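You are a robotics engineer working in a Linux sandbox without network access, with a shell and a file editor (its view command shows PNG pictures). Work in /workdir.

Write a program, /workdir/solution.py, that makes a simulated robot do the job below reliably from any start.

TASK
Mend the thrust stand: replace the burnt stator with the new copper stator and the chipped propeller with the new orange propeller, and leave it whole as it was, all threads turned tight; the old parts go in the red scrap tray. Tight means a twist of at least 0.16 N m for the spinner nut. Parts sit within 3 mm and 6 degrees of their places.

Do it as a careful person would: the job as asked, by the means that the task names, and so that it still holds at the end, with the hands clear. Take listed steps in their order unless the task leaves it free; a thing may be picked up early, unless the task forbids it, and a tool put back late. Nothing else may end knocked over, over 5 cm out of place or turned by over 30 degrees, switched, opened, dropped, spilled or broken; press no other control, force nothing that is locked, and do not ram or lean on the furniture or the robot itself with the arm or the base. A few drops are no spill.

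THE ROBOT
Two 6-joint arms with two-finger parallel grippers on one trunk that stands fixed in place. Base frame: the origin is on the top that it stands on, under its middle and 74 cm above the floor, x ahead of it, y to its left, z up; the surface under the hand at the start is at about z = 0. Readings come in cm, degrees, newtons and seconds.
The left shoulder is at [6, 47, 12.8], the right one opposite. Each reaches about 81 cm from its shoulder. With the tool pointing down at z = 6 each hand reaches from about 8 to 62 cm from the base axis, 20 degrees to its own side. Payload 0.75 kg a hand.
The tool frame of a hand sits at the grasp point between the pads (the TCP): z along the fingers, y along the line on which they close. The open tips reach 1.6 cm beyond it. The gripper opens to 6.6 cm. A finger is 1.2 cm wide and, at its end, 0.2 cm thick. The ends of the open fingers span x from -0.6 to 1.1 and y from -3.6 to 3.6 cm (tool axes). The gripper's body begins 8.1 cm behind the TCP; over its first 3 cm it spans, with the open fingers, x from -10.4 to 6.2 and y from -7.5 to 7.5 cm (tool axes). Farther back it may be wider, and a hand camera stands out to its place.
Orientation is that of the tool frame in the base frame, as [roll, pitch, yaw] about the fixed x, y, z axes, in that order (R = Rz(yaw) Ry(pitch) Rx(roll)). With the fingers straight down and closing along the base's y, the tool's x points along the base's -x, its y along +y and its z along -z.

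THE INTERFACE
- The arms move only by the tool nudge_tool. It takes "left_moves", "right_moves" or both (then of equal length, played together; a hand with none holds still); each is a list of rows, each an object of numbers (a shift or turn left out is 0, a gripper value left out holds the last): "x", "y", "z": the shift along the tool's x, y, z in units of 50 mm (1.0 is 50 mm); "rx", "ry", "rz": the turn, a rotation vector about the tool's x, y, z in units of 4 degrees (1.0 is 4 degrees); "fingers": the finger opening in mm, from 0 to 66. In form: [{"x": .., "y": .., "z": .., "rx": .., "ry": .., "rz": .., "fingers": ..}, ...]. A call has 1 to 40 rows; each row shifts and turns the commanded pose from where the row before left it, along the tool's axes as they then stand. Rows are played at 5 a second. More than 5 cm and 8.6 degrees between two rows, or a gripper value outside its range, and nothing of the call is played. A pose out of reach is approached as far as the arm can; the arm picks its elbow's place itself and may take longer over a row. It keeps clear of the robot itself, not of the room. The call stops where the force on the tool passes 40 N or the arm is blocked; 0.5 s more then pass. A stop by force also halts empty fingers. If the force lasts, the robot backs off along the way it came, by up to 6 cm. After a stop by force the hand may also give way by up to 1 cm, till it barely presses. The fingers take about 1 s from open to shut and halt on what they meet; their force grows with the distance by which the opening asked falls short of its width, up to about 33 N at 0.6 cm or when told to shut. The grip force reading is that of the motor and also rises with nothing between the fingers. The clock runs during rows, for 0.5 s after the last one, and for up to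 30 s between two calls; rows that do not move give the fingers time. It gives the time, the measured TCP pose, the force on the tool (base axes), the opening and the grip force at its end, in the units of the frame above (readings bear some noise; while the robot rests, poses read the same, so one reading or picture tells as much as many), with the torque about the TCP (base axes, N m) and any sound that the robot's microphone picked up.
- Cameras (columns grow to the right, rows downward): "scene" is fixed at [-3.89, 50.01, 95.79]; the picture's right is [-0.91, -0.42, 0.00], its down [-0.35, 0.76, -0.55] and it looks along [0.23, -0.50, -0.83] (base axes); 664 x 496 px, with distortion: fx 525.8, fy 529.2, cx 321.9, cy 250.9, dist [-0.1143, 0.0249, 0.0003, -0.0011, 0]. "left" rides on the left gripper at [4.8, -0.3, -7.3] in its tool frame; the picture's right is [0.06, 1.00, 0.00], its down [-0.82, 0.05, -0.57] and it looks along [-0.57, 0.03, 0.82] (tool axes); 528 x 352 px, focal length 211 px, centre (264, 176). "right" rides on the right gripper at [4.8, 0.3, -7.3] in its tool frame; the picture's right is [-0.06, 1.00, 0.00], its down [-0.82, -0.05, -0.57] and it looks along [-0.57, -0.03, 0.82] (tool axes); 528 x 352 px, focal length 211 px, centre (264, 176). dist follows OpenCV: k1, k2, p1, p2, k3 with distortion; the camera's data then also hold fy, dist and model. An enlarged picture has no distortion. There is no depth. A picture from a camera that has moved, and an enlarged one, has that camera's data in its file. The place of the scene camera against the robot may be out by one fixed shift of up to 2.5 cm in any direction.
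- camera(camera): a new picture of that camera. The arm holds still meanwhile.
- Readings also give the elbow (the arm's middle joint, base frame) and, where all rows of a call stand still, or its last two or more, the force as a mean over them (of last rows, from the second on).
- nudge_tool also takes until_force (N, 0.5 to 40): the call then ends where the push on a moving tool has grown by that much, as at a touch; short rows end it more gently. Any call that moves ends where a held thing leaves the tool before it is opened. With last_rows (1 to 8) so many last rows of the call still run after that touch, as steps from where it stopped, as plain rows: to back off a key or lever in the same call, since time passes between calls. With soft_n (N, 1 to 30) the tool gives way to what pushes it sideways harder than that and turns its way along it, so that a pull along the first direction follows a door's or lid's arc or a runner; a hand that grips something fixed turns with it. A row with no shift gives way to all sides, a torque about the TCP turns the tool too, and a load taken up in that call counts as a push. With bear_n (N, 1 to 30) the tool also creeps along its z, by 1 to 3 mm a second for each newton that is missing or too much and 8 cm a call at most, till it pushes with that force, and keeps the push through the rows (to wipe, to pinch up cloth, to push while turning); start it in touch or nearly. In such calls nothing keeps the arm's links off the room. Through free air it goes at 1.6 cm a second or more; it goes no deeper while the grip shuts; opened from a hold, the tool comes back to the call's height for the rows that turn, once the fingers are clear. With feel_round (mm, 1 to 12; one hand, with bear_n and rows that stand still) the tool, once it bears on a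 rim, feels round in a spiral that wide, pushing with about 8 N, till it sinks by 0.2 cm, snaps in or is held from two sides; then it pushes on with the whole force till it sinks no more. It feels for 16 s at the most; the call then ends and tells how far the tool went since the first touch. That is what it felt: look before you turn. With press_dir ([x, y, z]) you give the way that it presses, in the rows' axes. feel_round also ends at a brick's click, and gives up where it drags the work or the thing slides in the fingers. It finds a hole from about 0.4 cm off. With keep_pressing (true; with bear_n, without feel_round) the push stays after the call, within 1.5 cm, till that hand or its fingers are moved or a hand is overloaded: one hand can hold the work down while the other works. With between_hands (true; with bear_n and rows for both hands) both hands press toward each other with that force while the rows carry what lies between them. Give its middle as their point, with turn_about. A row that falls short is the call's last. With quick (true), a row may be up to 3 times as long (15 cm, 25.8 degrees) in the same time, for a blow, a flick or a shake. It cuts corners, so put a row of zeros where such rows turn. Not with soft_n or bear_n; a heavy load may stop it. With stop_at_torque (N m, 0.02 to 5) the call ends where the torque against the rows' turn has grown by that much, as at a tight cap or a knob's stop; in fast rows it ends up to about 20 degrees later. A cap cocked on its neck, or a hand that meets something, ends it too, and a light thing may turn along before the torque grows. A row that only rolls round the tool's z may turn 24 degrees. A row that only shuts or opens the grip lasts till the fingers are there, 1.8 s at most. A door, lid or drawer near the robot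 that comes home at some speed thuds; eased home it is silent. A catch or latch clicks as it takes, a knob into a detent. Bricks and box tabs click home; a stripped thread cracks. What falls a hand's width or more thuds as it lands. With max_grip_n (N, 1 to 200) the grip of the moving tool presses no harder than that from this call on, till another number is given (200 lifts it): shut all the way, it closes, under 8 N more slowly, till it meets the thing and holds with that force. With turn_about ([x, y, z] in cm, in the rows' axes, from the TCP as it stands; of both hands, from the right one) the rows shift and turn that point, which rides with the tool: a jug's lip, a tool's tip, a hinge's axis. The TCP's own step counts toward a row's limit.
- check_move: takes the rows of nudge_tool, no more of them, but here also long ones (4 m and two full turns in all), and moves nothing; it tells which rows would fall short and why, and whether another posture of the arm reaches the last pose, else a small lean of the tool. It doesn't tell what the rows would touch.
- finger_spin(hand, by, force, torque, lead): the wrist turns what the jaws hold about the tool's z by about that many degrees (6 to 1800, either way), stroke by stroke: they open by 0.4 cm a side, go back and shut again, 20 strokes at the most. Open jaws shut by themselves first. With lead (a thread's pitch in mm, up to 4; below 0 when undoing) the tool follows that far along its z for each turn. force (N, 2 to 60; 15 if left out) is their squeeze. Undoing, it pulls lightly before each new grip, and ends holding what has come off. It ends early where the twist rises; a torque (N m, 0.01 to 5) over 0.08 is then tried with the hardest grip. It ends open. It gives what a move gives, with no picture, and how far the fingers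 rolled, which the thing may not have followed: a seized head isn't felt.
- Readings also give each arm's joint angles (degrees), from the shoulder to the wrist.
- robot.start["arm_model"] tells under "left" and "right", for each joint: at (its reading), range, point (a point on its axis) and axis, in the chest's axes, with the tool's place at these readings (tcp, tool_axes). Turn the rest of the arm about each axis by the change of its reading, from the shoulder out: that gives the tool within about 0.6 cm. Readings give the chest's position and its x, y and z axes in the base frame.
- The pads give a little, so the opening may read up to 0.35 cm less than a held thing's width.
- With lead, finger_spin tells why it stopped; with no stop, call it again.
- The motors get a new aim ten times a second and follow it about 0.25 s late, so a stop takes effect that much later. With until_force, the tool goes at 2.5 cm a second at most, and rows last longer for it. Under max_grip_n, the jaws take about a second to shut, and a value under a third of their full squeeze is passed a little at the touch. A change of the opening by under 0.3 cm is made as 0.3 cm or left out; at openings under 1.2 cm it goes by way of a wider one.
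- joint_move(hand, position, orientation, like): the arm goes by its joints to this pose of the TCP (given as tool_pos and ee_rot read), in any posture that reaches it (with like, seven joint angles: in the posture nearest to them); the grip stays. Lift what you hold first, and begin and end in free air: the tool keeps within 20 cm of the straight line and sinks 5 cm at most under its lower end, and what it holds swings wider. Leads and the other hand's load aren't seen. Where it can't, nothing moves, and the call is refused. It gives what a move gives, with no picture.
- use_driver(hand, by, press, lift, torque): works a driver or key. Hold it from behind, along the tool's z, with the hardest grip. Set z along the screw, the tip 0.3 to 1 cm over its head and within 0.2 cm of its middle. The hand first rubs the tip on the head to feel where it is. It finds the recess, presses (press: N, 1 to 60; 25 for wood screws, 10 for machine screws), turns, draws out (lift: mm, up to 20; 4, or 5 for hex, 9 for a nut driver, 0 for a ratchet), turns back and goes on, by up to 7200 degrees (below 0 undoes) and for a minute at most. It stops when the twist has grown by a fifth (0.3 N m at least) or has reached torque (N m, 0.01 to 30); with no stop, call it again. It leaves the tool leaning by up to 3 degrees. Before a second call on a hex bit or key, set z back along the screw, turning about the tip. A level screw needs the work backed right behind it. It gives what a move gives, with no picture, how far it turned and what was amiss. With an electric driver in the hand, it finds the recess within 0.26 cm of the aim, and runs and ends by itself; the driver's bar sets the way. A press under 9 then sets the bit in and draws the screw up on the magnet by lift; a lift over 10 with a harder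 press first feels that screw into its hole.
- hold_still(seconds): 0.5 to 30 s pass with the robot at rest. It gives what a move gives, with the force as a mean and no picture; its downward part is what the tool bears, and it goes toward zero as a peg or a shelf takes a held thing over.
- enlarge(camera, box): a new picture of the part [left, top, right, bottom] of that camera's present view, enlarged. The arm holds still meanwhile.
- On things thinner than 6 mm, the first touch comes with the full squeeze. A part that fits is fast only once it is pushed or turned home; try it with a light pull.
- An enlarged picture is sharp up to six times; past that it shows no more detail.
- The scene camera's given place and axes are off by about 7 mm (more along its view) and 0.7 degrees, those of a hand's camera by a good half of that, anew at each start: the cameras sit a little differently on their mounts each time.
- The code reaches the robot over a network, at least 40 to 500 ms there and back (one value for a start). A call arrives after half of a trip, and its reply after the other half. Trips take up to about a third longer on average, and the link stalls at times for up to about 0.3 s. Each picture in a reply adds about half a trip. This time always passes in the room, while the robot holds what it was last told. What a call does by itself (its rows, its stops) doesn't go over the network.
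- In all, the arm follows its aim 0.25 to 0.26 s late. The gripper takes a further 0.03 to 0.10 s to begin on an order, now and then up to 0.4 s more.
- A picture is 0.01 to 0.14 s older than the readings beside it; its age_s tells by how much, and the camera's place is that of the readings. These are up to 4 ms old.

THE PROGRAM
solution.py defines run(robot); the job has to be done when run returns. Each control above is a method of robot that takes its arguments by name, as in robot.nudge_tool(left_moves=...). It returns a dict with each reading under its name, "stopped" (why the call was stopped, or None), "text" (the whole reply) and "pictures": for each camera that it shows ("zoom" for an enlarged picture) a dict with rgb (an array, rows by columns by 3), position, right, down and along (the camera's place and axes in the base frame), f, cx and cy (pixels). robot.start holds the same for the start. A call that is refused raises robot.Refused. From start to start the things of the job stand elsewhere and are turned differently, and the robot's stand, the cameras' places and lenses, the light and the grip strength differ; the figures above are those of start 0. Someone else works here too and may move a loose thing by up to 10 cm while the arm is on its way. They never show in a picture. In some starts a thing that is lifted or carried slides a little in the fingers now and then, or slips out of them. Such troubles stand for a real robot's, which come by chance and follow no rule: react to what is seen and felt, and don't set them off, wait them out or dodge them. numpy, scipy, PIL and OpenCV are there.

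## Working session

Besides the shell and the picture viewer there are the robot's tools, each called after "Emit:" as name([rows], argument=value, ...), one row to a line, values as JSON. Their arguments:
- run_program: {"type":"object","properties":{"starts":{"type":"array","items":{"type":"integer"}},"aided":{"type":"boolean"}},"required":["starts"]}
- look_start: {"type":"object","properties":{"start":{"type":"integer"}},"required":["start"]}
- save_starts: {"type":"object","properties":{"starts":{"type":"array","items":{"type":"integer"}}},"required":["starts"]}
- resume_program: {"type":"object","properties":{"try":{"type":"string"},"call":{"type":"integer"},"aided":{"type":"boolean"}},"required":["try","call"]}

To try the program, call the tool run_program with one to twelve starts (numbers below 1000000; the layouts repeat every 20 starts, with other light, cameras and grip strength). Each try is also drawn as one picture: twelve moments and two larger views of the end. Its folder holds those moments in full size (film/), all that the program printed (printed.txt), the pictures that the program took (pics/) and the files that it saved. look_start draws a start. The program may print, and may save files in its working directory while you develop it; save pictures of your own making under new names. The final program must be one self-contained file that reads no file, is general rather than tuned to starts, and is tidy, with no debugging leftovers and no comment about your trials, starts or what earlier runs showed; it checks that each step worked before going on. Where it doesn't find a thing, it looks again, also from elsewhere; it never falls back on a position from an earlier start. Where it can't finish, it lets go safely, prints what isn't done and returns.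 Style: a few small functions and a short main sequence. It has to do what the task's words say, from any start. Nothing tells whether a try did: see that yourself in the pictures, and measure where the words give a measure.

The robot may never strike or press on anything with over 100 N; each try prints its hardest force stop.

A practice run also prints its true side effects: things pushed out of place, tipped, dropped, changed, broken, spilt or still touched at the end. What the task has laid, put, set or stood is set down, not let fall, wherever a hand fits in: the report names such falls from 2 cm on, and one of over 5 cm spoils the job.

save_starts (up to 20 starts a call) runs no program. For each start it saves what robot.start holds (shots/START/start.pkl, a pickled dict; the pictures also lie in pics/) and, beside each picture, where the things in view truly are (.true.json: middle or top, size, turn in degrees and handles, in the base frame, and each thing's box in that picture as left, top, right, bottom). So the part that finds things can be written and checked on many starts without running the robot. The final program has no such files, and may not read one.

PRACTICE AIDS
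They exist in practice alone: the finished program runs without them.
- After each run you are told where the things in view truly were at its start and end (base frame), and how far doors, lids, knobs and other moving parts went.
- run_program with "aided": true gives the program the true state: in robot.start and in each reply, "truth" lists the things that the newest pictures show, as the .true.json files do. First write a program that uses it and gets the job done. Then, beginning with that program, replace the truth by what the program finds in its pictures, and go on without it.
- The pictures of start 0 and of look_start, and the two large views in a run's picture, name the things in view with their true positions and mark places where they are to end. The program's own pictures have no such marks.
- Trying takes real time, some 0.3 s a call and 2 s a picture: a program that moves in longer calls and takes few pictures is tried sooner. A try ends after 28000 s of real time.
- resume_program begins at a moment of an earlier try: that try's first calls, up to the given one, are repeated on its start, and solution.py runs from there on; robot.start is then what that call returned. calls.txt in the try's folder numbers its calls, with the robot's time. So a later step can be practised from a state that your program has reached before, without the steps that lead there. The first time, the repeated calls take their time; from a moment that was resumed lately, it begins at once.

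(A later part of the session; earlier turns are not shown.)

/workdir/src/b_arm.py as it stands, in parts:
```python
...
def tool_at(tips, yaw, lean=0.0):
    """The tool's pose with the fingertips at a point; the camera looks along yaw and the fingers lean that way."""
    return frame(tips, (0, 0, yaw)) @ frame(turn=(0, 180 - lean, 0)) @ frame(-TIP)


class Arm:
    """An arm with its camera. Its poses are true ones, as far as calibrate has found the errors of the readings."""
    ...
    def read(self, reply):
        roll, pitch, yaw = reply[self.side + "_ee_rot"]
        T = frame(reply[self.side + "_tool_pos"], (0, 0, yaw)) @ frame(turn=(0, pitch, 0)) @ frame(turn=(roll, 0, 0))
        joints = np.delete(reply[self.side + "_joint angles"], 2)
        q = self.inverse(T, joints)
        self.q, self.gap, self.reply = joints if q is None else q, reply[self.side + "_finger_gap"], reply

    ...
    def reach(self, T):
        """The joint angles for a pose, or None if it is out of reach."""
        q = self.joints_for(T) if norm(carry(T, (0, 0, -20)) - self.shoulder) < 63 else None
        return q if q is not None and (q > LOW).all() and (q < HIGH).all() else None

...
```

View /workdir/start0/pics/000_scene.png

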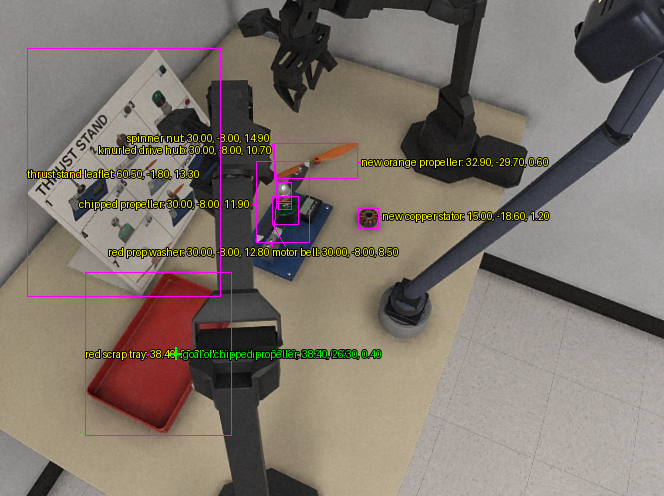

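View /workdir/start0/pics/000_right.png

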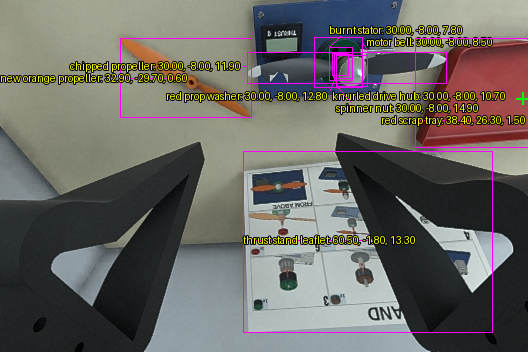

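```bash
cd /workdir; cat dev/fit.py; cat dev/core_v1.py | sed -n 1,400p | grep -n "def roll" -A 14; python3 - <<'E'
import json,glob
for s in range(20):
    T={}
    for f in glob.glob('shots/%d/pics/*.true.json'%s):
        j=json.load(open(f))
        for t in (j if isinstance(j,list) else j.get('things',j.get('truth'))):
            if 'centre' in t: T[t['name']]=t
    if s==0: print(T.keys())
    print(s,*['%s %s %s;'%(n[:12],T[n]['centre'][:2],T[n].get('yaw')) for n in T if any(k in n for k in ('new','tray','nut','leaf'))])
E
nproc; free -g
```

```text
exec(open('/workdir/dev/geo.py').read())
from scipy.optimize import minimize
ALL,NEAR,FAR=(-180,180),(-70,70),(110,250)
def outline(shape,eye):
    rims,dome=shape[:2]
    toward=np.degrees(np.arctan2(eye[1],eye[0]))
    parts=[ring(r,z,int((arc[1]-arc[0])/360*(24+30*r)),arc=np.add(arc,toward)) for r,z,arc in rims]
    if dome is not None:
        r,z=np.array(dome).T; zz=np.linspace(z[0],z[-1],400); from scipy.interpolate import PchipInterpolator as I
        s=np.linspace(0,len(r)-1,200); r,z=I(np.arange(len(r)),r)(s),I(np.arange(len(z)),z)(s)
        dr,dz=np.gradient(r),np.gradient(z)
        c=(dz*r-dr*(z-eye[2]))/(dz*norm(eye[:2])+1e-9); k=abs(c)<1
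        if k.sum()>3:
            a=np.arccos(c[k]); aa=np.linspace(max(a.min(),1.5),a.max(),24); o=np.argsort(a); rr,zz=np.interp(aa,a[o],r[k][o]),np.interp(aa,a[o],z[k][o])
            for sg in (1,-1):
                P=np.c_[rr*np.cos(sg*aa+np.radians(toward)),rr*np.sin(sg*aa+np.radians(toward)),zz]; parts.append((P,np.gradient(P,axis=0)))
    return joined(parts)
def field(v,sigma):
    im=cv2.GaussianBlur(v.rgb,(0,0),sigma); gx,gy=(cv2.Sobel(im,cv2.CV_32F,i,1-i)*sigma/8 for i in (1,0))
    a,b,c=(gx*gx).sum(-1),(gy*gy).sum(-1),(gx*gy).sum(-1)
    return np.dstack([a-b,2*c])/(a+b+2*cv2.GaussianBlur(a+b,(0,0),2*sigma+2)+6)[...,None]*1.6
def score(v,F,pts,tan,T,G=np.zeros((1,3))):
    P=carry(T,pts); uv=v.project(P+G[:,None]).astype(np.float32); t=unit(v.project(carry(T,pts+0.01*unit(tan)))-v.project(P))
    w=np.c_[t[:,1]**2-t[:,0]**2,-2*t[:,0]*t[:,1]]
    return (cv2.remap(F,uv[...,0],uv[...,1],cv2.INTER_LINEAR)*w).sum(-1).mean(1)
def locate(v,shape,T,span=0.8,depth=0.9,tilt=0):
    px=v.f/carry(inv(v.pose),T[:3,3])[2]
    for step in (0.08,0.025):
        pts,tan=outline(shape,carry(inv(T),v.pose[:3,3])); ray=unit(carry(T,pts.mean(0))-v.pose[:3,3]); F=field(v,max(0.7,0.45*step*px))
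        a=np.arange(-span,span+1e-6,step); c=np.arange(-depth,depth+1e-6,3*step); B=np.array([T[:3,0],T[:3,1],ray])
        G=np.stack(np.meshgrid(a,a,c),-1).reshape(-1,3)@B
        T=frame(G[score(v,F,pts,tan,T,G).argmax()])@T; span,depth=0.15,min(depth,0.45)
    top=frame((0,0,shape[0][0][1]))
    mv=lambda x: frame(x[:3]*[.02,.02,.06]@B)@T@top@frame(turn=(x[3]*tilt,x[4]*tilt,0))@inv(top)
    r=minimize(lambda x:-score(v,F,pts,tan,mv(x))[0]+0.002*(x[3:]**2).sum(),np.zeros(5),method='Nelder-Mead',options=dict(initial_simplex=np.vstack([np.zeros(5),np.eye(5)]),xatol=0.05,fatol=1e-4))
    return mv(r.x),-r.fun
def disc(r,h,hole,c=0.06,bottom=True):
    return [(r,h-c,ALL),(r-c,h,NEAR),(hole,h-c,ALL),(hole+c,h,FAR)]+[(r,c,NEAR)]*bottom,None
SH={'red prop washer':disc(1.392,.7,.44),'knurled drive hub':disc(1.193,1.2,.44),'motor bell':disc(2.585,3.3,.44,bottom=False),'burnt stator':disc(1.093,2.4,.745,bottom=False),'chipped propeller':disc(.994,1.1,.44)}
SH['new copper stator']=SH['burnt stator']; SH['new orange propeller']=SH['chipped propeller']
def good(run): return [mk(d) for d in pickle.load(open('/tmp/good_%s.pkl'%run,'rb'))]
RUNS=('009_start0','009_start5','009_start10')
def visible(v,n):
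    d=v.d
    if v.f<300 or n not in d['truth'] or d['call']<20: return None
    T0=foot(d['truth'][n]); uv=v.project(np.array(d['truth'][n]['centre']))
    if not(130<uv[0]<400 and 90<uv[1]<262) or carry(inv(v.pose),T0[:3,3])[2]<3: return None
    if [k for k,t in d['truth'].items() if k!=n and norm(np.subtract(t['centre'][:2],T0[:2,3]))<1 and 0<t['centre'][2]-d['truth'][n]['centre'][2]<3.2]: return None
    return T0
242:    def roll(self, angle, pace=20, **options):
243-        n = int(abs(angle) / pace) + 1
244-        self.aim = self.aim + [0, 0, 0, 0, 0, angle]
245-        return self.nudge([{"rz": float(angle / n / 4)}] * n, **options)
246-
247-    def fingers(self, gap, **options):
248-        self.nudge([{"fingers": float(np.clip(10 * gap, 0, 66))}, {}, {}], **options)
249-
250-    def look(self, box=None):
251-        reply = self.robot.camera(camera=self.side) if box is None else self.robot.enlarge(camera=self.side, box=box)
252-        pic = reply["pictures"][self.side if box is None else "zoom"]
253-        q = self.inverse(camera_pose(pic) @ inv(self.mount), self.q)
254-        return View(pic, q, self.camera_at(q))
255-
256-    def find_fingers(self):
dict_keys(['new copper stator', 'motor bell', 'knurled drive hub', 'new orange propeller', 'red prop washer', 'spinner nut', 'burnt stator', 'chipped propeller', 'red scrap tray', 'thrust stand leaflet'])
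0 new copper s [15.0, -18.6] 33.0; new orange p [32.9, -29.7] -126.0; spinner nut [30.0, -8.0] -90.0; red scrap tr [38.4, 26.3] -89.0; thrust stand [60.5, -1.8] -87.0;
1 new copper s [41.4, -34.5] -23.0; new orange p [16.7, -20.3] -155.0; spinner nut [35.0, -3.0] -90.0; red scrap tr [30.3, 27.8] -89.0; thrust stand [67.7, -14.5] -85.0;
2 new copper s [24.6, -16.4] -163.0; new orange p [27.2, -30.2] 174.0; spinner nut [25.0, 2.0] -90.0; red scrap tr [30.5, 29.5] -91.0; thrust stand [54.7, -8.5] -88.0;
3 new copper s [25.1, -29.7] 38.0; new orange p [31.2, -11.7] -170.0; spinner nut [30.0, 2.0] -90.0; thrust stand [58.0, -13.1] -84.0; red scrap tr [45.2, 29.6] -110.0;
4 new copper s [22.1, -26.0] 6.0; new orange p [-7.6, -16.7] 159.0; spinner nut [10.0, -8.0] -90.0; thrust stand [40.9, -7.1] -91.0; red scrap tr [17.4, 22.1] -79.0;
5 new copper s [16.3, -36.5] -48.0; new orange p [29.2, -25.9] 162.0; spinner nut [30.0, -8.0] -90.0; thrust stand [58.0, -9.7] -96.0; red scrap tr [36.0, 22.4] -90.0;
6 new copper s [48.3, -30.6] 60.0; new orange p [41.8, -8.7] 69.0; spinner nut [30.0, 2.0] -90.0; red scrap tr [31.5, 33.8] -110.0; thrust stand [62.6, -2.8] -91.0;
7 new copper s [14.3, -24.5] 68.0; new orange p [44.9, -20.8] 80.0; spinner nut [35.0, -8.0] -90.0; red scrap tr [35.3, 26.2] -89.0;
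8 new copper s [45.2, -15.8] 98.0; new orange p [24.5, -28.1] 124.0; spinner nut [35.0, -3.0] -90.0; red scrap tr [27.5, 25.0] -70.0; thrust stand [65.0, -4.5] -84.0;
9 new copper s [29.5, -27.5] -164.0; new orange p [40.7, -47.4] -25.0; spinner nut [30.0, -8.0] -90.0; thrust stand [51.4, -16.7] -102.0; red scrap tr [33.7, 27.4] -85.0;
10 new copper s [15.7, -11.7] -22.0; new orange p [40.4, -37.2] 168.0; spinner nut [30.0, -8.0] -90.0; red scrap tr [26.4, 26.2] -91.0; thrust stand [63.4, -3.7] -89.0;
11 new copper s [17.3, -23.6] 103.0; new orange p [12.3, 3.1] -74.0; spinner nut [30.0, 2.0] -90.0; red scrap tr [43.6, 34.5] -109.0; thrust stand [57.7, -5.3] -92.0;
12 new copper s [49.0, -5.1] 56.0; new orange p [23.6, -17.2] -65.0; spinner nut [35.0, 2.0] -90.0; red scrap tr [38.8, 32.3] -71.0;
13 new copper s [37.6, -31.9] -149.0; new orange p [10.2, -11.6] -24.0; spinner nut [35.0, 2.0] -90.0; red scrap tr [33.3, 33.0] -79.0;
14 new copper s [25.3, -18.8] 27.0; new orange p [20.1, -41.0] 73.0; spinner nut [30.0, -3.0] -90.0; red scrap tr [38.1, 28.8] -86.0; thrust stand [59.0, -14.7] -79.0;
15 new copper s [18.5, -13.0] 28.0; new orange p [29.8, -41.6] -5.0; spinner nut [30.0, -8.0] -90.0; red scrap tr [35.4, 20.8] -68.0; thrust stand [62.6, -4.4] -94.0;
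16 new copper s [14.2, -27.2] 12.0; new orange p [33.0, -26.1] 3.0; spinner nut [30.0, -3.0] -90.0; red scrap tr [33.7, 26.5] -115.0; thrust stand [64.3, -8.0] -91.0;
17 new copper s [51.2, -25.8] 79.0; new orange p [31.5, -18.2] 157.0; spinner nut [35.0, -3.0] -90.0; red scrap tr [34.9, 30.6] -120.0; thrust stand [63.2, 2.9] -94.0;
18 new copper s [9.8, -28.3] 59.0; new orange p [38.0, -24.4] -133.0; spinner nut [30.0, -8.0] -90.0; red scrap tr [31.2, 28.0] -79.0; thrust stand [64.1, -15.1] -97.0;
19 new copper s [26.2, -23.3] -33.0; new orange p [23.8, -33.8] -156.0; spinner nut [35.0, -3.0] -90.0; red scrap tr [33.5, 24.9] -80.0;
2
               total        used        free      shared  buff/cache   available
Mem:               3           0           3           0           0           3
Swap:              0           0           0
```

```bash
cd /workdir; python3 - <<'E'
import pickle,numpy as np,time
np.set_printoptions(precision=2,suppress=True,linewidth=200)
exec(open('src/a_base.py').read()+open('src/b_arm.py').read())
s=pickle.load(open('shots/0/start.pkl','rb'))
class R: start=s
for side in ('left','right'):
    m=s['arm_model'][side]; print(side,m['at'],m['range']); print(np.array(m['axis'])); print(np.array(m['point']),m['tcp'],m['tool_axes'])
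    a=Arm(R,side); print(a.q)
    for yaw in (0,40,-40,90):
        t=time.time(); q=a.reach(tool_at((30,0,14),yaw)); print(yaw,q,time.time()-t)
print(s.keys())
E
```

```text
left [60.37, 22.64, 0.0, 40.91, 0.01, 117.14, 60.25] [[-175.0, 175.0], [-104.0, 70.0], [0.0, 0.0], [2.0, 178.0], [-175.0, 175.0], [-105.0, 126.0], [-175.0, 175.0]]
[[ 0.    0.   -1.  ]
 [ 0.87  0.49  0.  ]
 [ 0.    0.    0.  ]
 [ 0.87  0.49  0.  ]
 [-0.44  0.78 -0.45]
 [ 0.87  0.49 -0.  ]
 [ 0.01 -0.01  1.  ]]
[[ 6.   47.   -4.8 ]
 [ 6.   47.    0.  ]
 [ 6.   47.    0.  ]
 [14.42 32.19 25.4 ]
 [23.28 16.62 34.31]
 [27.7   8.84 38.76]
 [27.64  8.95 28.29]] [27.59, 9.05, 18.79] [[-1.0, 0.0015, 0.0054], [0.0015, 0.9999, 0.0104], [-0.0054, 0.0104, -0.9999]]
[ 60.37  22.74  40.69  -0.   117.26  60.23]
0 [62.7  37.58 47.31  0.04 95.13 62.67] 0.0028121471405029297
40 [ 62.68  37.03  48.27   0.04  94.68 102.64] 0.0023233890533447266
-40 [62.84 37.96 46.63  0.01 95.45 22.8 ] 0.0019249916076660156
90 [ 62.82  36.5   49.2    0.02  94.25 152.78] 0.0018045902252197266
right [49.7, 6.78, 0.0, 64.4, -0.04, 109.48, 49.73] [[-175.0, 175.0], [-104.0, 70.0], [0.0, 0.0], [2.0, 178.0], [-175.0, 175.0], [-105.0, 126.0], [-175.0, 175.0]]
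[[ 0.    0.    1.  ]
 [-0.76  0.65  0.  ]
 [ 0.    0.    0.  ]
 [-0.76  0.65  0.  ]
 [ 0.61  0.72  0.32]
 [-0.76  0.65 -0.  ]
 [-0.01 -0.01 -1.  ]]
[[  6.   -47.    -4.8 ]
 [  6.   -47.     0.  ]
 [  6.   -47.     0.  ]
 [ 12.12 -39.79  29.09]
 [ 24.36 -25.35  35.54]
 [ 30.48 -18.13  38.77]
 [ 30.41 -18.23  28.3 ]] [30.35, -18.31, 18.8] [[-1.0, 0.0015, 0.0061], [0.0015, 1.0, -0.0092], [-0.0061, -0.0092, -0.9999]]
[ 49.68   6.73  64.45  -0.06 109.43  49.72]
0 [62.7  37.54 47.37  0.04 95.11 62.66] 0.0016813278198242188
40 [62.83 37.94 46.67  0.02 95.44 22.79] 0.0015513896942138672
-40 [ 62.68  36.99  48.35   0.05  94.65 102.64] 0.0015294551849365234
90 [ 63.07  37.94  46.68  -0.02  95.43 -26.97] 0.0015871524810791016
dict_keys(['stopped', 'text', 'time_s', 'left_tool_pos', 'left_ee_rot', 'left_force', 'left_moment', 'left_finger_gap', 'left_grip_force', 'left_joint angles', 'left_elbow', 'right_tool_pos', 'right_ee_rot', 'right_force', 'right_moment', 'right_finger_gap', 'right_grip_force', 'right_joint angles', 'right_elbow', 'chest position', 'chest axes', 'pictures', 'arm_model'])
```

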